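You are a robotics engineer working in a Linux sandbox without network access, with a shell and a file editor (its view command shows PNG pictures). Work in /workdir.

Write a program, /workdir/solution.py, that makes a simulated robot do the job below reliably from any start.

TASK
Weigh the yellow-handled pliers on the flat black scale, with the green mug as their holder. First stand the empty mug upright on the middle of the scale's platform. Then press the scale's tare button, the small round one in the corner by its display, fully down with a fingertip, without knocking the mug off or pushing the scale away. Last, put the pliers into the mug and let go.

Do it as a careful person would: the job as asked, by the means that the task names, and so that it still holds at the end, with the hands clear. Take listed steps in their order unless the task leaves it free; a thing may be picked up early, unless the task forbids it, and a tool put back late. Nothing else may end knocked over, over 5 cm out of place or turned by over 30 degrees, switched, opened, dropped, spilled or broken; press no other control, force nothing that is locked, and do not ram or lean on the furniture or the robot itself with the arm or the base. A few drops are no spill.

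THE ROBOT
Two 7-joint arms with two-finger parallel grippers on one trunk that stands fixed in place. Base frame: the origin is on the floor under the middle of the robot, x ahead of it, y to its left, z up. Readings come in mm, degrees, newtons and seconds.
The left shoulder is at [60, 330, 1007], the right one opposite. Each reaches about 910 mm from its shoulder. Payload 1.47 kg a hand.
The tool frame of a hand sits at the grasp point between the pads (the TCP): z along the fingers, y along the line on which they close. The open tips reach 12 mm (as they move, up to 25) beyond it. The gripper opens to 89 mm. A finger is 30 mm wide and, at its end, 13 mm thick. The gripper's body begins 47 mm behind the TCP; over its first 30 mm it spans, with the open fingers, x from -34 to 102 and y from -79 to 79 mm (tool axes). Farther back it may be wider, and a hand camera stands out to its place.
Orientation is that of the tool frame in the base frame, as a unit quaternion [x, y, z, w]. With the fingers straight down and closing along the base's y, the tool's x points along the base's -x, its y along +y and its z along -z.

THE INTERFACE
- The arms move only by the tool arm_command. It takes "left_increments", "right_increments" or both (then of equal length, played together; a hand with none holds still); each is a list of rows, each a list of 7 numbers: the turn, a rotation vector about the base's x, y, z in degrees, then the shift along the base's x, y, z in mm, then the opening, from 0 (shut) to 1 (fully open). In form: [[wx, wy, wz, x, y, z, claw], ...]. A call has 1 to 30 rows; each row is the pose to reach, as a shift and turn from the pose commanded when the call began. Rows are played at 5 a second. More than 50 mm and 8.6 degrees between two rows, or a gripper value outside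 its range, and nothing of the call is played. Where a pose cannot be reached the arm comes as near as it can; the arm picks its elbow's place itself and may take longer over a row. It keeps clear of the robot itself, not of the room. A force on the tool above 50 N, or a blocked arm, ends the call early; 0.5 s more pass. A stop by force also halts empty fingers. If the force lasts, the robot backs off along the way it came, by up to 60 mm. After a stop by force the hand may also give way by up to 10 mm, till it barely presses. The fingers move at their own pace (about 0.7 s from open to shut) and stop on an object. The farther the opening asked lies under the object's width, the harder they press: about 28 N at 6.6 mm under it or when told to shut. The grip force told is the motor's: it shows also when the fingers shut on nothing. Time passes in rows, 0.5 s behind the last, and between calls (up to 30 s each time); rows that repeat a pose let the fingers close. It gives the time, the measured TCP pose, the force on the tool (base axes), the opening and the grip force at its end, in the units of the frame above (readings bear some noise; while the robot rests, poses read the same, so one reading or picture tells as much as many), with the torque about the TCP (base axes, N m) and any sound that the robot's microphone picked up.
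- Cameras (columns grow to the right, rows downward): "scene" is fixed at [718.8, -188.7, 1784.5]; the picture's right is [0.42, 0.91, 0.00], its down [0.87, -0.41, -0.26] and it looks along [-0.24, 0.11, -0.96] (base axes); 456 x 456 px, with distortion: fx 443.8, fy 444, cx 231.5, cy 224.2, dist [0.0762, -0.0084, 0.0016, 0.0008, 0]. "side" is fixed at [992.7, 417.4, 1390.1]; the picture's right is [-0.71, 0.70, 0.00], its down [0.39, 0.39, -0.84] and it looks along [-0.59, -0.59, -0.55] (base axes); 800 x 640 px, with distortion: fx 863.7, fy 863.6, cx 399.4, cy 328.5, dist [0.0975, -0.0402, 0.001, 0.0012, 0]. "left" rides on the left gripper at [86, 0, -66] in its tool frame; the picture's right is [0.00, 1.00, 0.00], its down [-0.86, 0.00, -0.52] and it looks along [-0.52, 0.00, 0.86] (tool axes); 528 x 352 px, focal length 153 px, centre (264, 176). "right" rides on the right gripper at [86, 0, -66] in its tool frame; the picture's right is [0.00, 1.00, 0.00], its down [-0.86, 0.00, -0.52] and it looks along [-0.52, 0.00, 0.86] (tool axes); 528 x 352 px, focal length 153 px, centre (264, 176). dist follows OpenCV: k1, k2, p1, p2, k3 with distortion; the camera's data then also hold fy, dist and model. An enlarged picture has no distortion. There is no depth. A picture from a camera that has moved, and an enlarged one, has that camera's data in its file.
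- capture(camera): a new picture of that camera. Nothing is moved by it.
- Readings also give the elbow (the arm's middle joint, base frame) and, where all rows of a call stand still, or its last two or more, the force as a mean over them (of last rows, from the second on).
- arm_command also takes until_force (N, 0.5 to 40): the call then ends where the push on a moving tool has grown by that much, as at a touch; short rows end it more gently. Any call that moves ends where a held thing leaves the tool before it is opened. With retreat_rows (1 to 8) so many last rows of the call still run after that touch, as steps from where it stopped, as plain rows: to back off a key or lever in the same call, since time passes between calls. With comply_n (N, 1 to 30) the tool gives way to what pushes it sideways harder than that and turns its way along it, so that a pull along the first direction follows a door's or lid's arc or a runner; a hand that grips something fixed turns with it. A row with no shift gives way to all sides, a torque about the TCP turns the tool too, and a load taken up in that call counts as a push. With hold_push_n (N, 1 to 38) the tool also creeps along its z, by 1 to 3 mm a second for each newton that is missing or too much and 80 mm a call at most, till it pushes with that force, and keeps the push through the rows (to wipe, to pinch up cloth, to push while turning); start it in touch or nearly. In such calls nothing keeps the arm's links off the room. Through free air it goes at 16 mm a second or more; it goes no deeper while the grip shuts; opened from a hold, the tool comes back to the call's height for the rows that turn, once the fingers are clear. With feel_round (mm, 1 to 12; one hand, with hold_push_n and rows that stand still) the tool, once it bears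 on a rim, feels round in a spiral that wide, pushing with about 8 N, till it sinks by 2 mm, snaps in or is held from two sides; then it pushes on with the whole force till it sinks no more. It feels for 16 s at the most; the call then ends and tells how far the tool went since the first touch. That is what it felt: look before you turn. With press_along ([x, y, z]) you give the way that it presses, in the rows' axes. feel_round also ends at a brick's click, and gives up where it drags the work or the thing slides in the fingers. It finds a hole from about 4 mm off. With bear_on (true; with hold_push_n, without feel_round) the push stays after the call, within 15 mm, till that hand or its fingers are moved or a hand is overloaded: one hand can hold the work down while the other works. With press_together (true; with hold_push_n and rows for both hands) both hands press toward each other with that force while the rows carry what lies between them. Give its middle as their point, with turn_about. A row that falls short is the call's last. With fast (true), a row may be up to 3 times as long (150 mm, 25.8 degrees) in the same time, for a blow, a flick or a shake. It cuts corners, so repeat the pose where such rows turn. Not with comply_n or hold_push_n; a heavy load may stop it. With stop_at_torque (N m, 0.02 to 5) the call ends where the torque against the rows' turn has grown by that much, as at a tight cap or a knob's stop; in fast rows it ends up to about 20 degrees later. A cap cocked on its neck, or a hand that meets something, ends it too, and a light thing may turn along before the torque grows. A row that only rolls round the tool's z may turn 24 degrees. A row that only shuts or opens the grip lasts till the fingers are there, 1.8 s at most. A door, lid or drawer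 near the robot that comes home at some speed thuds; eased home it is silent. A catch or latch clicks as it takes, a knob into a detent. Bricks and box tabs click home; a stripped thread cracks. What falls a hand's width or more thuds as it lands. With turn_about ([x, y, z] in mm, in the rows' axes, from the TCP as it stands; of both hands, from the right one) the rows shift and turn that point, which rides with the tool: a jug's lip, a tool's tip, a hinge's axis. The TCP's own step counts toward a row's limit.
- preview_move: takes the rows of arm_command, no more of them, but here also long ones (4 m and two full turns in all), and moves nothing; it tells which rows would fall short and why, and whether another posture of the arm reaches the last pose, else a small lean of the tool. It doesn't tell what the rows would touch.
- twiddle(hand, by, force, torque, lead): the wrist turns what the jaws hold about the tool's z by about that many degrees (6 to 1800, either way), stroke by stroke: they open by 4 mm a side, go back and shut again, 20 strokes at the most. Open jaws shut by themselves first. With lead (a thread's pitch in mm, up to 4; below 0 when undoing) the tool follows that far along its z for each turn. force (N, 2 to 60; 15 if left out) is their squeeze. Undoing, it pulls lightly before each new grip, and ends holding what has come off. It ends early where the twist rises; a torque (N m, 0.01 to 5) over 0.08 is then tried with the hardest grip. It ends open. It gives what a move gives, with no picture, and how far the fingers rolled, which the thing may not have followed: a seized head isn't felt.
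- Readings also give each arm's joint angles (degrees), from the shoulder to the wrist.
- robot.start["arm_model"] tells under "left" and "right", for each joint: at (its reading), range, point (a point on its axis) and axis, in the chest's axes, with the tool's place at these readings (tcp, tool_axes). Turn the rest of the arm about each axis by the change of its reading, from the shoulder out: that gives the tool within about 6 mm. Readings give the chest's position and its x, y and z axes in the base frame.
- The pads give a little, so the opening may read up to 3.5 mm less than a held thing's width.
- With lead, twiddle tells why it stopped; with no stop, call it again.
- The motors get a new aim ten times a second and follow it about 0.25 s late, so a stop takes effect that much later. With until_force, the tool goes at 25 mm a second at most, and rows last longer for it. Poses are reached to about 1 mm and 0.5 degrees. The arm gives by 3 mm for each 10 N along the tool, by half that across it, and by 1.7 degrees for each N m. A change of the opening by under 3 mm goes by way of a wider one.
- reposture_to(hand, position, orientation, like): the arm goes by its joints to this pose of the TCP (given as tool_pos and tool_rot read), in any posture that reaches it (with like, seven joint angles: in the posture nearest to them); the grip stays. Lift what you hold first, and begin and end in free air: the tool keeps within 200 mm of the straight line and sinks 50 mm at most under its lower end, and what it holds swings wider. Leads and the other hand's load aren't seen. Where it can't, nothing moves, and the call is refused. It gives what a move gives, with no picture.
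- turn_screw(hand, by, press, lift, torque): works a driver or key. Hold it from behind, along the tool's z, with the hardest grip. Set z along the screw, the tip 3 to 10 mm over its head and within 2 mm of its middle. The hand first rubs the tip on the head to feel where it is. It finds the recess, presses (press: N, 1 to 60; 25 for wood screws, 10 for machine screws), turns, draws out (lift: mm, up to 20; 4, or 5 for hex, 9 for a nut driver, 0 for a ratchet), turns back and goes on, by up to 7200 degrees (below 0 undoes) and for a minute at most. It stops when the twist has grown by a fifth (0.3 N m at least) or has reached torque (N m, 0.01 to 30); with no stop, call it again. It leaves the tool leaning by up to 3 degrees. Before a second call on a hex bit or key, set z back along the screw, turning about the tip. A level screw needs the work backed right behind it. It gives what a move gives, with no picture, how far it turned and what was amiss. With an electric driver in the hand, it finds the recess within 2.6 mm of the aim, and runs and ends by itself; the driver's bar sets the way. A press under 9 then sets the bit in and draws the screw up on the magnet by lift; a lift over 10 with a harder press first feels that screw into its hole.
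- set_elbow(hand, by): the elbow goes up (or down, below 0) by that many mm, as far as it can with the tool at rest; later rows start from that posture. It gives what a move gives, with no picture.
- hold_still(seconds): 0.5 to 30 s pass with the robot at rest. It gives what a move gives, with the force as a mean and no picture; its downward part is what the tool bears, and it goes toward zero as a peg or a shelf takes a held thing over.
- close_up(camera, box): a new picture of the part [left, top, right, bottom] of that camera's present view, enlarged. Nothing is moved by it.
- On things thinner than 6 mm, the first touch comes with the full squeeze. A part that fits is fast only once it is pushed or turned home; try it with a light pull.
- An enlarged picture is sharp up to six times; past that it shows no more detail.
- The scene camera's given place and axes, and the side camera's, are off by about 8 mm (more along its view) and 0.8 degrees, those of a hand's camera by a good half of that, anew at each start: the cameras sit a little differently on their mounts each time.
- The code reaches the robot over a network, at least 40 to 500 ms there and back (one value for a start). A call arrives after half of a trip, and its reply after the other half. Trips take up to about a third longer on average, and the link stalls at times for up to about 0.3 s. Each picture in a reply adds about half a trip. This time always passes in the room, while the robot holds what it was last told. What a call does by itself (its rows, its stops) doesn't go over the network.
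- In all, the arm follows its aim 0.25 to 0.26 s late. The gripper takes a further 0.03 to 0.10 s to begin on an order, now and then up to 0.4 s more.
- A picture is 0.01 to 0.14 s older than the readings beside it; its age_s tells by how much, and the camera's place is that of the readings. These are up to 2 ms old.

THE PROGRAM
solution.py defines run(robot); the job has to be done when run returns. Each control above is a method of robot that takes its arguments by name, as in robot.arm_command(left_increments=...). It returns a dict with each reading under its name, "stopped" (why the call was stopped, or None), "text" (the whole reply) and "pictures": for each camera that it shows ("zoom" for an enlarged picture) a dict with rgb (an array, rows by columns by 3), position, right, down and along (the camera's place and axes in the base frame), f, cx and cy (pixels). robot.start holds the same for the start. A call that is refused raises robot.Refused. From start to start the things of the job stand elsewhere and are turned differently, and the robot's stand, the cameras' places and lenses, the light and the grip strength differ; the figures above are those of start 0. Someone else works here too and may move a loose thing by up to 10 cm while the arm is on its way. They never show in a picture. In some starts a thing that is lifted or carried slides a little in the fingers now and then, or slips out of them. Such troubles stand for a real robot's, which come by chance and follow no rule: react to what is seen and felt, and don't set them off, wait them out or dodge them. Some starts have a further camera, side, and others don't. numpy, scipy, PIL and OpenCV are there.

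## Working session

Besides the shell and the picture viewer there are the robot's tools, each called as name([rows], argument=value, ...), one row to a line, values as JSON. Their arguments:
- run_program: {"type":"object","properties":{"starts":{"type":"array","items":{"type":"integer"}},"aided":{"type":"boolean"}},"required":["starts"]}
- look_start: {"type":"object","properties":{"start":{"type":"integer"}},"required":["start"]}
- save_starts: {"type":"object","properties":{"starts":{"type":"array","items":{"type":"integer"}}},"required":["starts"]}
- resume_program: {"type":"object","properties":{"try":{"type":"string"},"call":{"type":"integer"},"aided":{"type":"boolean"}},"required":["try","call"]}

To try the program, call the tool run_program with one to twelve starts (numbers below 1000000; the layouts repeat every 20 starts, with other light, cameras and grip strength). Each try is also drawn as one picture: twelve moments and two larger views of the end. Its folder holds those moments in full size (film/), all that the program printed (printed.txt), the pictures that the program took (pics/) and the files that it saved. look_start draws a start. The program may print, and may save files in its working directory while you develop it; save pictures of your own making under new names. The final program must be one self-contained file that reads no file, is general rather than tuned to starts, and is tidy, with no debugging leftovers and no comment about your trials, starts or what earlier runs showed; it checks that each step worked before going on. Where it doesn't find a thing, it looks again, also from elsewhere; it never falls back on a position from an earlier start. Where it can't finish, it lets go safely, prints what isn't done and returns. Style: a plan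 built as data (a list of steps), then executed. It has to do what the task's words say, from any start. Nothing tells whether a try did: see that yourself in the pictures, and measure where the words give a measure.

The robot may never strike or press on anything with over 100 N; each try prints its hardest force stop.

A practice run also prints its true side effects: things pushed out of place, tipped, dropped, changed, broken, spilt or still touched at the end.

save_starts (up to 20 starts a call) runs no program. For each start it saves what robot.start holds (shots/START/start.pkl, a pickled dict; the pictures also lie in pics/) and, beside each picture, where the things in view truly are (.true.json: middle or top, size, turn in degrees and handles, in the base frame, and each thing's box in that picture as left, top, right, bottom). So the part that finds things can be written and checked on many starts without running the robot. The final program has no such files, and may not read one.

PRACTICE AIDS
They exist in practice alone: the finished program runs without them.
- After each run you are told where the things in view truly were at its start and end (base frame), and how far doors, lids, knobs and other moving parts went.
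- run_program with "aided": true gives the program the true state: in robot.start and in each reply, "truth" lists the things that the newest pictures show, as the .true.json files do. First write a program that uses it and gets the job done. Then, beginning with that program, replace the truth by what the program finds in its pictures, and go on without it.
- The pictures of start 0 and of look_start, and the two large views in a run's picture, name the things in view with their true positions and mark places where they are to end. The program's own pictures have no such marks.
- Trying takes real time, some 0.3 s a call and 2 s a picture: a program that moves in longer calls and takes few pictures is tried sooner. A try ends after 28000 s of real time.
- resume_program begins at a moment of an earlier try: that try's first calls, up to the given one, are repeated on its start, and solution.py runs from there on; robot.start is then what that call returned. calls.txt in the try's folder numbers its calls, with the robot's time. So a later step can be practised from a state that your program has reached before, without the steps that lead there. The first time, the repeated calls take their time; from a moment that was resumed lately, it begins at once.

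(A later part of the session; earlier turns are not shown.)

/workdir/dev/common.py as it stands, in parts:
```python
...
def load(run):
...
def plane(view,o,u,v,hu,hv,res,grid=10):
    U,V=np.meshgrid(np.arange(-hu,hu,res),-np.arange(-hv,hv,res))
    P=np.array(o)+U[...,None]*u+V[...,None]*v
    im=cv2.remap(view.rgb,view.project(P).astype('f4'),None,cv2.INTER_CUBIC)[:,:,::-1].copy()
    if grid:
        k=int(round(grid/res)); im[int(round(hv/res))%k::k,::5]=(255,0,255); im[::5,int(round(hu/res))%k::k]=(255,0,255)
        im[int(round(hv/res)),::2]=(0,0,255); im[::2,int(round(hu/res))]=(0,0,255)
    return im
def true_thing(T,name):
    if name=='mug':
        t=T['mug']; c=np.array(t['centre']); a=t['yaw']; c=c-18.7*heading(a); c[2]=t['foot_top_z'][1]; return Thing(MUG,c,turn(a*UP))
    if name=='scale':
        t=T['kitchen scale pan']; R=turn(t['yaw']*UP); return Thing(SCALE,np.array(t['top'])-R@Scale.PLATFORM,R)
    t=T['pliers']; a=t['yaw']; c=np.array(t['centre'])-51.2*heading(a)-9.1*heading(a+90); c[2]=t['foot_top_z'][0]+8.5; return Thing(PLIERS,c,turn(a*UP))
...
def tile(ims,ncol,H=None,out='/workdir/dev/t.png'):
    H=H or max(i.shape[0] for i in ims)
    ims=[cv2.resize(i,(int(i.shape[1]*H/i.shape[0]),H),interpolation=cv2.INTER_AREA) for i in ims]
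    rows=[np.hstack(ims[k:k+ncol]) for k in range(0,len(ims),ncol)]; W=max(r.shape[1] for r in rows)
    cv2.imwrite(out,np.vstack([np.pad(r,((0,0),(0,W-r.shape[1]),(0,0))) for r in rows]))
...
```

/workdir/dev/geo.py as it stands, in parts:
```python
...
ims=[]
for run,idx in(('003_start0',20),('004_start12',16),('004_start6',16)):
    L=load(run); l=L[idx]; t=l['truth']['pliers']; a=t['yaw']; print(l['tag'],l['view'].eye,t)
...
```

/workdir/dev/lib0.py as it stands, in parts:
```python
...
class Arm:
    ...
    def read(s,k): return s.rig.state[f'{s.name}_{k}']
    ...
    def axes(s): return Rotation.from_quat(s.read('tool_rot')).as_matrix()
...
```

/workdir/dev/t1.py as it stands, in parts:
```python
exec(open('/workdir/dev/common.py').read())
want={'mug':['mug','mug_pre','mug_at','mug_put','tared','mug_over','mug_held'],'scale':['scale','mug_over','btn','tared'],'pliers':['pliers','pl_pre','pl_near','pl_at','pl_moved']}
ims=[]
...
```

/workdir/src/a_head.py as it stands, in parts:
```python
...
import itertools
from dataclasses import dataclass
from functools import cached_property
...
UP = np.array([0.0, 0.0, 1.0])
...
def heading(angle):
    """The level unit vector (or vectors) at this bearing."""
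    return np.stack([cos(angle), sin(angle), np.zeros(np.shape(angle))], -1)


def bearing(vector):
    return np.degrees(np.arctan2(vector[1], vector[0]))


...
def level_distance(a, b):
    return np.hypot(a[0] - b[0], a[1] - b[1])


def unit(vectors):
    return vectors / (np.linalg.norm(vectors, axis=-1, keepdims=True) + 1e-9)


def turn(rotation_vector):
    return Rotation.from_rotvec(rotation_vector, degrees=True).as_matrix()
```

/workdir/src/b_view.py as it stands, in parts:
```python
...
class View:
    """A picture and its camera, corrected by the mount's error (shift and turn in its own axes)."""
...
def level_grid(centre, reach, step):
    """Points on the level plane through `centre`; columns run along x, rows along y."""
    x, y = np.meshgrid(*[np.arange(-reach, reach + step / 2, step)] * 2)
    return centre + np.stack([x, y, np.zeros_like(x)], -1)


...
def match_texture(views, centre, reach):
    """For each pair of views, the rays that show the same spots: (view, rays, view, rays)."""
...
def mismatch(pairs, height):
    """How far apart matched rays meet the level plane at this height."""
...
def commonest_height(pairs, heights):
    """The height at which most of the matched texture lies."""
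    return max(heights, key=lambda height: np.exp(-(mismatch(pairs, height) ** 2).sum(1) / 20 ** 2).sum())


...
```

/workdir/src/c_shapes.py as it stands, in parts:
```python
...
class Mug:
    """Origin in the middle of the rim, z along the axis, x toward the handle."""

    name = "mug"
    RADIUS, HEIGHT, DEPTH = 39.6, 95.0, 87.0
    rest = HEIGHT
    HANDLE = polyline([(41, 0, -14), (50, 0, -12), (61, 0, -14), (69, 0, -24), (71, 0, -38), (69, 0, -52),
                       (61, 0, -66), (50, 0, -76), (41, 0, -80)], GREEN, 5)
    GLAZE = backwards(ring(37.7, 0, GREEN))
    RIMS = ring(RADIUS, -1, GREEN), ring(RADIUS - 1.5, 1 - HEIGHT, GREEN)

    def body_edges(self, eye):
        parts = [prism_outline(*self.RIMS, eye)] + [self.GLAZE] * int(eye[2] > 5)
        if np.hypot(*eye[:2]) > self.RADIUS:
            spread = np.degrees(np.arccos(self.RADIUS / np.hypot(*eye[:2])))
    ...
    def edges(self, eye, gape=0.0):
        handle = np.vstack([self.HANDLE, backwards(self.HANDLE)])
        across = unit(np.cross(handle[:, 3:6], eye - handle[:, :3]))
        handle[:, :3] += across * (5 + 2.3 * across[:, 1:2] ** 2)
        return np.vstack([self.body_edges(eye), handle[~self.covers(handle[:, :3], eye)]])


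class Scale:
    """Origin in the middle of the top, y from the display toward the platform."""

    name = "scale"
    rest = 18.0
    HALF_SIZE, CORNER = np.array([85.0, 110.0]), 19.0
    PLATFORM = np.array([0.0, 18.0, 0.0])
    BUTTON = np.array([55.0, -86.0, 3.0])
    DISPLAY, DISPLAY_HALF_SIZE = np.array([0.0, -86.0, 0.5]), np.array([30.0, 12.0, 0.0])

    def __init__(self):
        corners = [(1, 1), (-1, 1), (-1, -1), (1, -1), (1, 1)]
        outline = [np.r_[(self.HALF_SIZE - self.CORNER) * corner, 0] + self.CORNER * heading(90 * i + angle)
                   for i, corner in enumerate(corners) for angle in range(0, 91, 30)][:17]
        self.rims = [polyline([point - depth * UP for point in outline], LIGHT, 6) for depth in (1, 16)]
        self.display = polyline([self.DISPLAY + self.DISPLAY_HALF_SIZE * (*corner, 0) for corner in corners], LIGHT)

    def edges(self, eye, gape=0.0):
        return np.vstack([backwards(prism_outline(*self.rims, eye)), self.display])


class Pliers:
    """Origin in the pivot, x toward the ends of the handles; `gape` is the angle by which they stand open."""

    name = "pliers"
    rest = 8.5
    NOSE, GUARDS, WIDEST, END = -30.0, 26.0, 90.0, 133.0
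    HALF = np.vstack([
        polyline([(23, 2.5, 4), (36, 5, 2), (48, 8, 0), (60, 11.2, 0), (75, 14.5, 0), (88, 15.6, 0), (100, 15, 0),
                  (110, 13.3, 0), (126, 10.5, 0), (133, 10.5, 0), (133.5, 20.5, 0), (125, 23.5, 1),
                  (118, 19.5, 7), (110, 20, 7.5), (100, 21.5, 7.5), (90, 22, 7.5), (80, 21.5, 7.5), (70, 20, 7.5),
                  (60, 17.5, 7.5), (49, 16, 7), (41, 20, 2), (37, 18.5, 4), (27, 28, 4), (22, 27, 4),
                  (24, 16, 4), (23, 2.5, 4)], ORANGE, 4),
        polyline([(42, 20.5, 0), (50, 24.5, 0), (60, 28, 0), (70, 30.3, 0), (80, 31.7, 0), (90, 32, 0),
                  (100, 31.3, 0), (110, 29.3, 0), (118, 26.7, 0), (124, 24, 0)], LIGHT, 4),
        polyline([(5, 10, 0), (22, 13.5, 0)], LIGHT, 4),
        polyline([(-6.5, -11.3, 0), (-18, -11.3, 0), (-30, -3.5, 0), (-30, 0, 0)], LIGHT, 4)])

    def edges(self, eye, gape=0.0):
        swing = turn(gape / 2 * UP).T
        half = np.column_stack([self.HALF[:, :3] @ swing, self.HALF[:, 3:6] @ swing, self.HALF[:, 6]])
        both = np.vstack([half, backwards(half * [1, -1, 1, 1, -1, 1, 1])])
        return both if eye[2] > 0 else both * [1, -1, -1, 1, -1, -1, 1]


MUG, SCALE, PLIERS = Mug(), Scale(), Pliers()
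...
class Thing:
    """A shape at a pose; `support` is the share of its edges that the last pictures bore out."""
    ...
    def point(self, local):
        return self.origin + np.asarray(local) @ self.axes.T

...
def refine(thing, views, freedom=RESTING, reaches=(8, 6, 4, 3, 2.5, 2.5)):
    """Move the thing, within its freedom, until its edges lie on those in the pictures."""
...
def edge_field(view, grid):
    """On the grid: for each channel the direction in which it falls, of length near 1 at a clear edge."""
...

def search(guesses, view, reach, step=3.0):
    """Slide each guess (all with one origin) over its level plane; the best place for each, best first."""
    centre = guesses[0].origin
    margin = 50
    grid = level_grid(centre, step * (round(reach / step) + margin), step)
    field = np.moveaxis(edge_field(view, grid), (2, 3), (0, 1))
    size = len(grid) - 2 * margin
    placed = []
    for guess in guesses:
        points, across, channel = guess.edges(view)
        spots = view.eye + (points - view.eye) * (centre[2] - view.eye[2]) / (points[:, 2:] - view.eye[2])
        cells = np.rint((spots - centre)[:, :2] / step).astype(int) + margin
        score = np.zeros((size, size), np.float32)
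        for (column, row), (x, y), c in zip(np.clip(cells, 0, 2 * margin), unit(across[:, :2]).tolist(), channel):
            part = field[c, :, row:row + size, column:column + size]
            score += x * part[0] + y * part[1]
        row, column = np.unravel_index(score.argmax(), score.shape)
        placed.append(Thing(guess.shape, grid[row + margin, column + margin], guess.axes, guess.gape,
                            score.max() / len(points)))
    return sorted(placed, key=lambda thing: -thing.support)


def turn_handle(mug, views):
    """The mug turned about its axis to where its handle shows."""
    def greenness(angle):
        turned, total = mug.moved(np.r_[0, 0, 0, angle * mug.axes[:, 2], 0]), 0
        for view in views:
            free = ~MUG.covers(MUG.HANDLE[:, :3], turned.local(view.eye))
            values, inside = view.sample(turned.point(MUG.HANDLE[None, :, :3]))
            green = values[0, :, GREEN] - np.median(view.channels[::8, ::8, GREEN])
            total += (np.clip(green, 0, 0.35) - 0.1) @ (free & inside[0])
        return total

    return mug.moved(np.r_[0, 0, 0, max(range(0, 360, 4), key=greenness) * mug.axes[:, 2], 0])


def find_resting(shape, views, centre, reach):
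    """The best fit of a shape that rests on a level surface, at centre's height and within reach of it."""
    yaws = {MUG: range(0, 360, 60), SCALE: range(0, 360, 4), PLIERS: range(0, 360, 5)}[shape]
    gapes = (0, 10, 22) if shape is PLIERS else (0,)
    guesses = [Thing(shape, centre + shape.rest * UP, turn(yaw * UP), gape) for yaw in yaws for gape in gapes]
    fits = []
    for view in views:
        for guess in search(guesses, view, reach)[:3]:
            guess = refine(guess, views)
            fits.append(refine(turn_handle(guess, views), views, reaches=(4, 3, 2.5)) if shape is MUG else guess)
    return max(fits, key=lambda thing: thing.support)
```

View /workdir/dev/t.png

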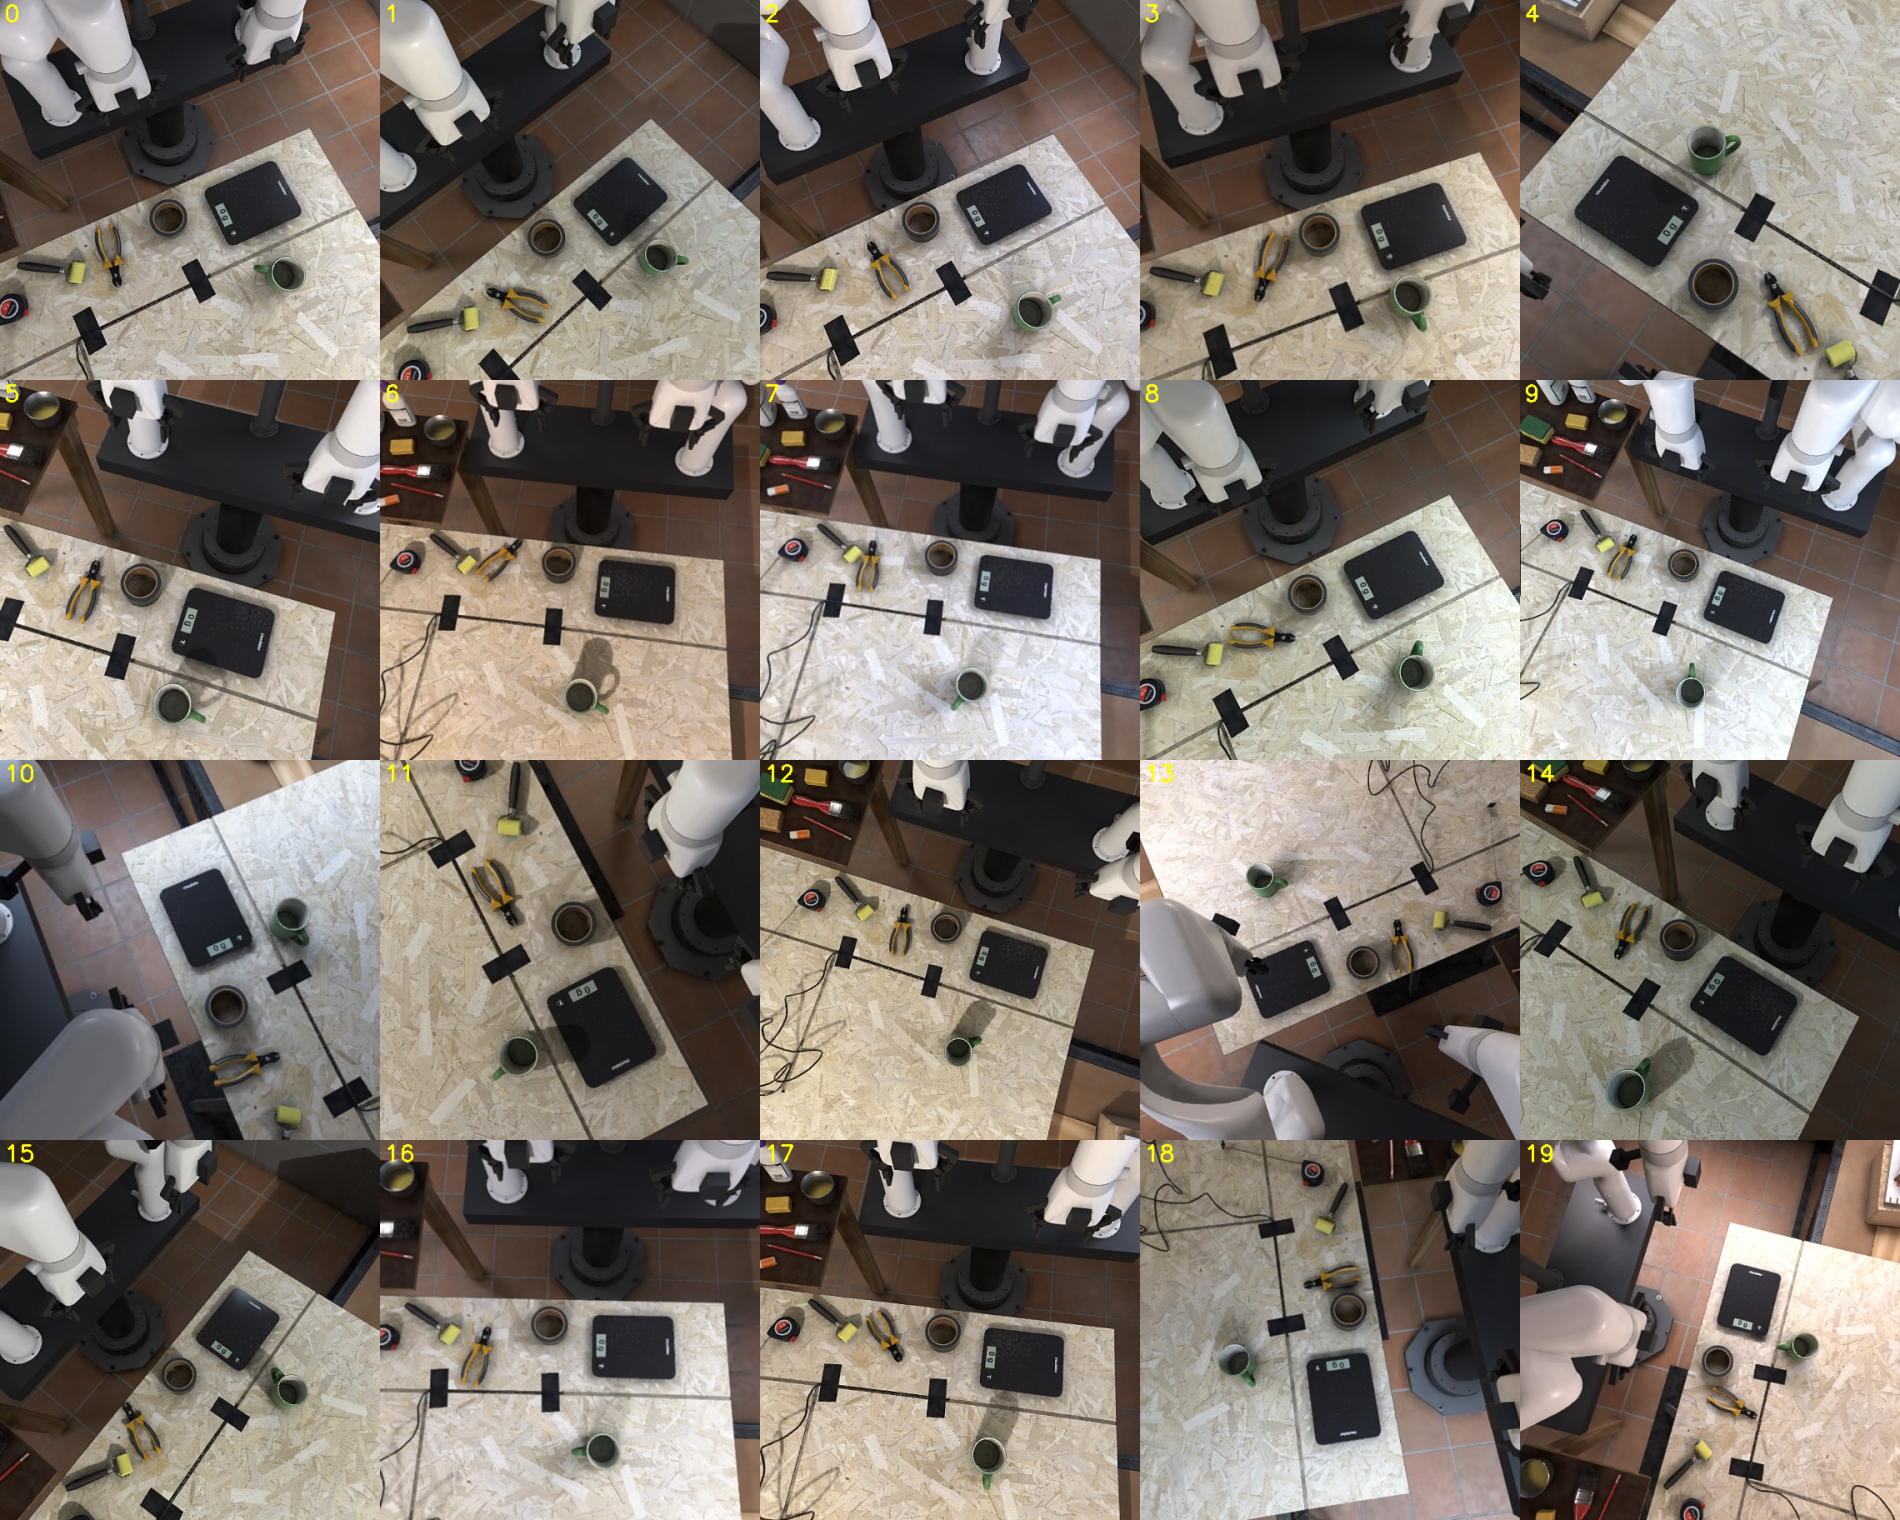

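```bash
cd /workdir; cat > dev/t2.py <<'E'
exec(open('/workdir/dev/common.py').read())
def truth(s):
    T={}
    for f in glob.glob(f'/workdir/shots/{s}/pics/*.true.json'):
        for t in json.load(open(f))['things']: T[t['name']]=t
    return T
def spots(view, rays, height):
    ways = rays @ view.axes.T
    return view.eye + ways * (height - view.eye[2]) / ways[:, 2:]
for s in range(20):
    st=pickle.load(open(f'/workdir/shots/{s}/start.pkl','rb')); T=truth(s)
    V=[View(c,st['pictures'][c],Z) for c in('scene','left','right')]
    t=time.time()
    hands=(np.array(st['left_tool_pos'])+st['right_tool_pos'])/2
    c=hands+250*heading(bearing(hands)); c[2]=st['chest position'][2]-250
    pairs=match_texture(V,c,450)
    h=commonest_height(pairs,np.arange(500,1000,5))
    P=np.vstack([spots(a,ra,h) for a,ra,b,rb in pairs]); ok=np.linalg.norm(mismatch(pairs,h),axis=1)<40
    mid=np.mean([true_thing(T,n).origin for n in('mug','scale','pliers')],0)
    print(s,[(a.camera[0],b.camera[0],len(ra)) for a,ra,b,rb in pairs],h,ok.mean().round(2),np.median(P[ok],0),c,mid,'%.1f'%(time.time()-t),end=' | ')
    c[2]=h
    for n,sh in(('mug',MUG),('scale',SCALE),('pliers',PLIERS)):
        t=time.time(); f=find_resting(sh,V[:1],c,480); print('%.0f %.2f %.1fs'%(level_distance(f.origin,true_thing(T,n).origin),f.support,time.time()-t),end='; ')
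    print()
E
python3 dev/t2.py
```

```text
0 [('s', 'l', 80), ('s', 'r', 73), ('l', 'r', 90)] 795 0.63 [591.  133.5 795. ] [613.2 -33.6 756.9] [654.4 -92.1 840.5] 1.6 | 1 0.22 0.7s; 3 0.70 5.8s; 1 0.72 13.4s; 
1 [('s', 'l', 119), ('s', 'r', 80), ('l', 'r', 87)] 780 0.73 [610.   28.3 780. ] [615.6   4.9 756.9] [630.9 -51.4 840.5] 0.8 | 11 0.22 0.5s; 9 0.77 4.9s; 11 0.72 13.1s; 
2 [('s', 'l', 61), ('s', 'r', 59), ('l', 'r', 99)] 805 0.68 [608.9  32.1 805. ] [610.5  35.5 757. ] [659.  -51.9 840.5] 0.9 | 5 0.30 0.6s; 8 0.61 5.5s; 9 0.75 14.0s; 
3 [('s', 'l', 84), ('s', 'r', 70), ('l', 'r', 88)] 805 0.72 [624.6  -5.5 805. ] [608.6 -26.9 756.8] [639.3 -57.5 840.5] 0.9 | 4 0.25 0.5s; 11 0.36 5.8s; 5 0.72 14.0s; 
4 [('s', 'l', 98), ('s', 'r', 61), ('l', 'r', 75)] 810 0.79 [602.8  15.  810. ] [612.3 -19.4 757.2] [645.8  21.9 840.5] 0.7 | 2 0.22 0.5s; 5 0.56 5.1s; 6 0.88 14.0s; 
5 [('s', 'l', 92), ('s', 'r', 80), ('l', 'r', 63)] 795 0.72 [578.5 138.1 795. ] [596.1 -46.7 757.1] [626.8 -89.8 840.5] 0.7 | 14 0.24 0.5s; 13 0.73 5.2s; 13 0.65 15.2s; 
6 [('s', 'l', 82), ('s', 'r', 99), ('l', 'r', 113)] 795 0.73 [642.3  -9.3 795. ] [608.5 -18.9 756.9] [646.3 -13.3 840.5] 0.8 | 756 0.08 0.6s; 6 0.63 5.3s; 13 0.53 13.5s; 
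7 [('s', 'l', 98), ('s', 'r', 81), ('l', 'r', 84)] 800 0.74 [613.7  24.6 800. ] [614.2  20.5 757. ] [660.6 -25.5 840.5] 0.7 | 9 0.20 0.5s; 12 0.48 5.3s; 15 0.57 13.6s; 
8 [('s', 'l', 41), ('s', 'r', 62), ('l', 'r', 74)] 815 0.58 [580.8 -60.2 815. ] [607.   -5.  757.2] [663.9 -36.6 840.5] 0.6 | 22 0.24 0.5s; 16 0.47 5.2s; 17 0.79 14.6s; 
9 [('s', 'l', 116), ('s', 'r', 95), ('l', 'r', 108)] 805 0.73 [636.4  12.2 805. ] [619.9  21.7 757.2] [654.4  -8.8 840.5] 0.8 | 15 0.14 0.7s; 7 0.49 5.8s; 6 0.59 15.7s; 
10 [('s', 'l', 55), ('s', 'r', 97), ('l', 'r', 91)] 795 0.62 [ 626.1 -239.4  795. ] [615.5  -6.8 757. ] [634.2 -54.2 840.5] 0.8 | 6 0.18 0.6s; 5 0.64 5.9s; 8 0.70 14.9s; 
11 [('s', 'l', 92), ('s', 'r', 79), ('l', 'r', 97)] 795 0.69 [551.9  36.  795. ] [623.    3.1 757. ] [661.1 -15.4 840.5] 1.0 | 128 0.17 0.7s; 3 0.71 5.9s; 4 0.66 14.8s; 
12 [('s', 'l', 81), ('s', 'r', 90), ('l', 'r', 67)] 810 0.74 [629.6 140.5 810. ] [631.3  13.2 757.1] [660.6 -49.9 840.5] 1.0 | 11 0.12 0.6s; 11 0.84 6.0s; 11 0.62 16.2s; 
13 [('s', 'l', 74), ('s', 'r', 102), ('l', 'r', 86)] 800 0.91 [579.8 486.5 800. ] [587.6 418.4 756.9] [542.2 418.1 840.5] 1.0 | 18 0.13 0.7s; 14 0.54 6.2s; 14 0.62 16.4s; 
14 [('s', 'l', 73), ('s', 'r', 35), ('l', 'r', 86)] 805 0.57 [592.1 -52.5 805. ] [612.6 -84.7 756.9] [698.3 -97.7 840.5] 0.8 | 6 0.19 0.7s; 9 0.58 6.0s; 8 0.69 17.1s; 
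15 [('s', 'l', 63), ('s', 'r', 93), ('l', 'r', 89)] 795 0.71 [612.7 144.7 795. ] [608.5   6.5 757. ] [620.1 -55.8 840.5] 0.9 | 6 0.23 0.7s; 6 0.76 6.1s; 5 0.69 15.6s; 
16 [('s', 'l', 76), ('s', 'r', 89), ('l', 'r', 119)] 810 0.79 [608.5 -67.2 810. ] [607.  -84.2 756.9] [ 660.8 -110.6  840.5] 1.0 | 36 0.06 0.7s; 12 0.49 5.9s; 8 0.70 17.1s; 
17 [('s', 'l', 93), ('s', 'r', 67), ('l', 'r', 82)] 780 0.79 [606.4  -8.2 780. ] [606.1 -72.4 757.1] [667.8 -41.2 840.5] 0.8 | 30 0.17 0.7s; 17 0.48 6.8s; 14 0.57 14.9s; 
18 [('s', 'l', 62), ('s', 'r', 69), ('l', 'r', 114)] 805 0.7 [ 636.  -294.8  805. ] [598.3 -22.4 757. ] [675.7 -49.7 840.5] 0.8 | 7 0.14 0.5s; 7 0.52 5.6s; 8 0.59 14.8s; 
19 [('s', 'l', 70), ('s', 'r', 78), ('l', 'r', 75)] 800 0.66 [ 570.5 -265.   800. ] [611.    8.3 756.9] [671.3 -54.5 840.5] 0.7 | 48 0.06 0.5s; 20 0.41 5.4s; 18 0.63 14.0s; 
```

```bash
cd /workdir; cat > dev/t3.py <<'E'
exec(open('/workdir/dev/common.py').read())
ims=[]
for run in ['003_start0','004_start13','004_start14']:
    L=load(run)
    for i,l in enumerate(L):
        if l['tag'] in('scale','btn','tared','done','mug_over') and l['cam']!='side':
            t=true_thing(l['truth'],'scale'); f=refine(t,[l['view']])
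            im=plane(l['view'],f.point(Scale.DISPLAY+[20,0,0]),f.axes[:,0],f.axes[:,1],60,20,.33,0)
            cv2.putText(im,f"{run[4:]} {i} {l['cam']} {l['tag']} {f.support:.2f}",(2,10),0,.4,(0,255,255),1); ims.append(im)
tile(ims,4)
E
python3 dev/t3.py
```

```text
(no output)
```

View /workdir/dev/t.png

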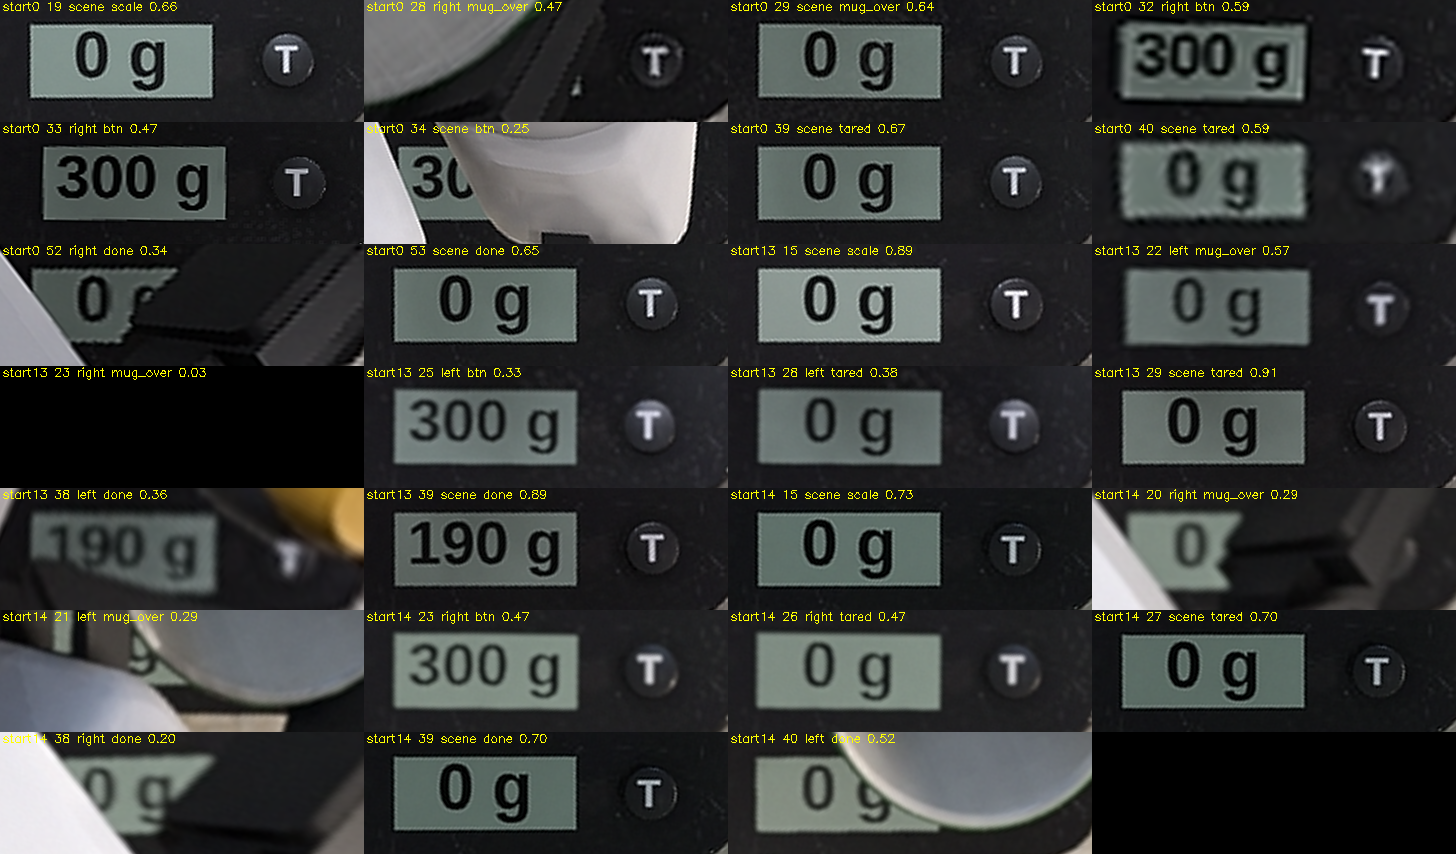

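```bash
cd /workdir; python3 - <<'E'
s=open('src/c_shapes.py').read()
a=s.index('def search(guesses'); b=s.index('def turn_handle')
s=s[:a]+'''def search(guesses, view, reach, step):
    """Slide the guesses (all with one origin) over their level plane; the three best fits that lie apart."""
    centre, margin = guesses[0].origin, round(150 / step)
    grid = level_grid(centre, step * (round(reach / step) + margin), step)
    field = np.ascontiguousarray(np.moveaxis(edge_field(view, grid), (2, 3), (0, 1)))
    size = len(grid) - 2 * margin
    scores = np.zeros((len(guesses), size, size), np.float32)
    for guess, score in zip(guesses, scores):
        points, across, channel = (part[::round(step / 3)] for part in guess.edges(view))
        spots = view.eye + (points - view.eye) * (centre[2] - view.eye[2]) / (points[:, 2:] - view.eye[2])
        cells = np.rint((spots - centre)[:, :2] / step).astype(int) + margin
        weights = (unit(across[:, :2]) / len(points)).tolist()
        for (column, row), (x, y), c in zip(np.clip(cells, 0, 2 * margin), weights, channel):
            part = field[c, :, row:row + size, column:column + size]
            score += x * part[0] + y * part[1]
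    fits = []
    for _ in range(3):
        index, row, column = np.unravel_index(scores.argmax(), scores.shape)
        fits.append(replace(guesses[index], origin=grid[row + margin, column + margin], support=scores.max()))
        apart = round(reach / step / 6)
        scores[:, max(0, row - apart):row + apart + 1, max(0, column - apart):column + apart + 1] = -1
    return fits


def resting_guesses(shape, centre, coarseness=1):
    """The shape resting on a level surface at `centre`, turned every way."""
    return [Thing(shape, centre + shape.rest * UP, turn(yaw * UP), gape)
            for yaw in range(0, 360, shape.yaw_step * coarseness) for gape in shape.gapes[::coarseness]]


'''+s[b:]
a=s.index('def find_resting')
s=s[:a]+'''def find_resting(shape, views, centre, reach):
    """The best fit of a shape that rests on a level surface, at centre's height and within reach of it."""
    fits = []
    for view in views:
        for guess in search(resting_guesses(shape, centre), view, reach, 3):
            guess = refine(guess, views)
            fits.append(refine(turn_handle(guess, views), views, reaches=(4, 3, 2.5)) if shape is MUG else guess)
    return max(fits, key=lambda thing: thing.support)
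'''
s=s.replace('''    rest = HEIGHT
''','''    rest, yaw_step, gapes = HEIGHT, 60, (0,)
''').replace('''    rest = 18.0
''','''    rest, yaw_step, gapes = 18.0, 4, (0,)
''').replace('''    rest = 8.5
''','''    rest, yaw_step, gapes = 8.5, 5, (0, 10, 22)
''')
open('src/c_shapes.py','w').write(s)
s=open('src/a_head.py').read().replace('import dataclass','import dataclass, replace'); open('src/a_head.py','w').write(s)
E
cat > dev/t2.py <<'E'
exec(open('/workdir/dev/common.py').read())
def truth(s):
    T={}
    for f in glob.glob(f'/workdir/shots/{s}/pics/*.true.json'):
        for t in json.load(open(f))['things']: T[t['name']]=t
    return T
for s in range(20):
    st=pickle.load(open(f'/workdir/shots/{s}/start.pkl','rb')); T=truth(s)
    V=[View(c,st['pictures'][c],Z) for c in('scene','left','right')]
    hands=(np.array(st['left_tool_pos'])+st['right_tool_pos'])/2
    c=hands+250*heading(bearing(hands)); c[2]=800
    print(s,end=' ')
    for n,sh in(('mug',MUG),('scale',SCALE),('pliers',PLIERS)):
        t=time.time(); o=''
        for v in V:
            F=search(resting_guesses(sh,c,2),v,480,5)
            r=[i for i,f in enumerate(F) if level_distance(f.origin,true_thing(T,n).origin)<40]
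            o+=(str(r[0]) if r else '-')+'(%.2f %.2f)'%(F[0].support,F[1].support)
        print(n,o,'%.1fs'%((time.time()-t)/3),end='; ')
    print()
E
python3 dev/t2.py
```

```text
0 mug 0(0.25 0.13)0(0.36 0.19)-(0.20 0.18) 0.1s; scale 0(0.95 0.47)0(0.89 0.56)0(0.88 0.55) 0.3s; pliers 0(0.75 0.55)0(0.55 0.40)0(0.67 0.46) 0.5s; 
1 mug 0(0.23 0.15)0(0.36 0.17)0(0.40 0.20) 0.0s; scale 0(0.94 0.44)0(0.91 0.46)0(0.91 0.54) 0.3s; pliers 0(0.77 0.57)0(0.52 0.39)0(0.56 0.43) 0.6s; 
2 mug 0(0.19 0.13)0(0.35 0.16)-(0.35 0.20) 0.0s; scale 0(0.95 0.48)0(0.92 0.52)0(0.85 0.52) 0.3s; pliers 0(0.75 0.56)0(0.55 0.42)0(0.61 0.45) 0.4s; 
3 mug 0(0.32 0.14)0(0.41 0.19)0(0.40 0.18) 0.0s; scale 0(0.94 0.43)0(0.94 0.52)0(0.87 0.54) 0.3s; pliers 0(0.71 0.44)0(0.58 0.34)0(0.57 0.40) 0.5s; 
4 mug 0(0.24 0.18)0(0.32 0.19)0(0.22 0.18) 0.0s; scale 0(0.95 0.44)0(0.93 0.44)0(0.87 0.53) 0.3s; pliers 0(0.84 0.55)0(0.63 0.50)0(0.61 0.46) 0.4s; 
5 mug -(0.16 0.16)0(0.38 0.21)0(0.37 0.18) 0.0s; scale 0(0.95 0.47)0(0.79 0.55)0(0.86 0.56) 0.2s; pliers 0(0.76 0.51)0(0.55 0.40)0(0.58 0.45) 0.4s; 
6 mug -(0.18 0.18)-(0.30 0.19)0(0.31 0.20) 0.0s; scale 0(0.94 0.46)0(0.92 0.51)0(0.89 0.53) 0.2s; pliers 0(0.70 0.49)0(0.55 0.45)0(0.56 0.45) 0.4s; 
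7 mug -(0.19 0.17)0(0.35 0.19)0(0.32 0.20) 0.0s; scale 0(0.95 0.46)0(0.90 0.51)0(0.94 0.50) 0.2s; pliers 0(0.63 0.48)0(0.55 0.42)0(0.59 0.46) 0.4s; 
8 mug -(0.19 0.14)0(0.36 0.18)0(0.35 0.18) 0.0s; scale 0(0.95 0.45)0(0.94 0.53)0(0.84 0.54) 0.2s; pliers 0(0.81 0.55)0(0.62 0.47)0(0.58 0.49) 0.4s; 
9 mug -(0.17 0.16)0(0.33 0.19)0(0.36 0.17) 0.0s; scale 0(0.95 0.49)0(0.91 0.53)0(0.88 0.50) 0.3s; pliers 0(0.70 0.50)0(0.59 0.45)0(0.65 0.45) 0.4s; 
10 mug 1(0.20 0.18)0(0.41 0.17)0(0.39 0.20) 0.0s; scale 0(0.94 0.52)0(0.92 0.56)0(0.84 0.54) 0.2s; pliers 0(0.74 0.53)0(0.56 0.48)0(0.64 0.51) 0.5s; 
11 mug 0(0.17 0.15)0(0.34 0.18)0(0.27 0.19) 0.0s; scale 0(0.94 0.43)0(0.91 0.61)0(0.85 0.47) 0.3s; pliers 0(0.70 0.52)0(0.55 0.42)0(0.59 0.51) 0.5s; 
12 mug 0(0.16 0.16)0(0.34 0.20)0(0.36 0.22) 0.0s; scale 0(0.95 0.51)0(0.91 0.53)0(0.92 0.56) 0.3s; pliers 0(0.74 0.59)0(0.57 0.46)0(0.50 0.41) 0.5s; 
13 mug -(0.17 0.17)0(0.33 0.18)-(0.37 0.19) 0.0s; scale 0(0.90 0.47)0(0.90 0.50)0(0.91 0.54) 0.3s; pliers 0(0.75 0.48)0(0.53 0.45)0(0.72 0.46) 0.5s; 
14 mug 0(0.17 0.14)-(0.34 0.18)0(0.34 0.19) 0.0s; scale 0(0.95 0.52)0(0.91 0.60)0(0.83 0.55) 0.3s; pliers 0(0.67 0.48)0(0.59 0.43)0(0.51 0.36) 0.5s; 
15 mug 0(0.24 0.15)0(0.33 0.17)0(0.34 0.19) 0.0s; scale 0(0.93 0.44)0(0.85 0.54)0(0.90 0.53) 0.2s; pliers 0(0.79 0.58)0(0.43 0.40)0(0.56 0.44) 0.5s; 
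16 mug -(0.16 0.16)-(0.37 0.17)0(0.35 0.19) 0.1s; scale 0(0.95 0.48)0(0.94 0.50)0(0.87 0.57) 0.3s; pliers 0(0.75 0.50)0(0.49 0.42)0(0.57 0.48) 0.5s; 
17 mug 0(0.30 0.17)-(0.33 0.20)0(0.35 0.20) 0.0s; scale 0(0.95 0.46)0(0.89 0.44)0(0.86 0.60) 0.3s; pliers 0(0.80 0.50)0(0.64 0.45)0(0.58 0.39) 0.6s; 
18 mug 0(0.33 0.17)0(0.38 0.17)0(0.35 0.21) 0.1s; scale 0(0.96 0.51)0(0.92 0.54)0(0.79 0.57) 0.3s; pliers 0(0.58 0.44)0(0.52 0.39)0(0.59 0.42) 0.4s; 
19 mug 0(0.17 0.17)0(0.37 0.16)0(0.33 0.20) 0.0s; scale 0(0.94 0.56)0(0.91 0.51)0(0.89 0.62) 0.2s; pliers 0(0.74 0.51)0(0.64 0.40)0(0.60 0.45) 0.4s; 
```

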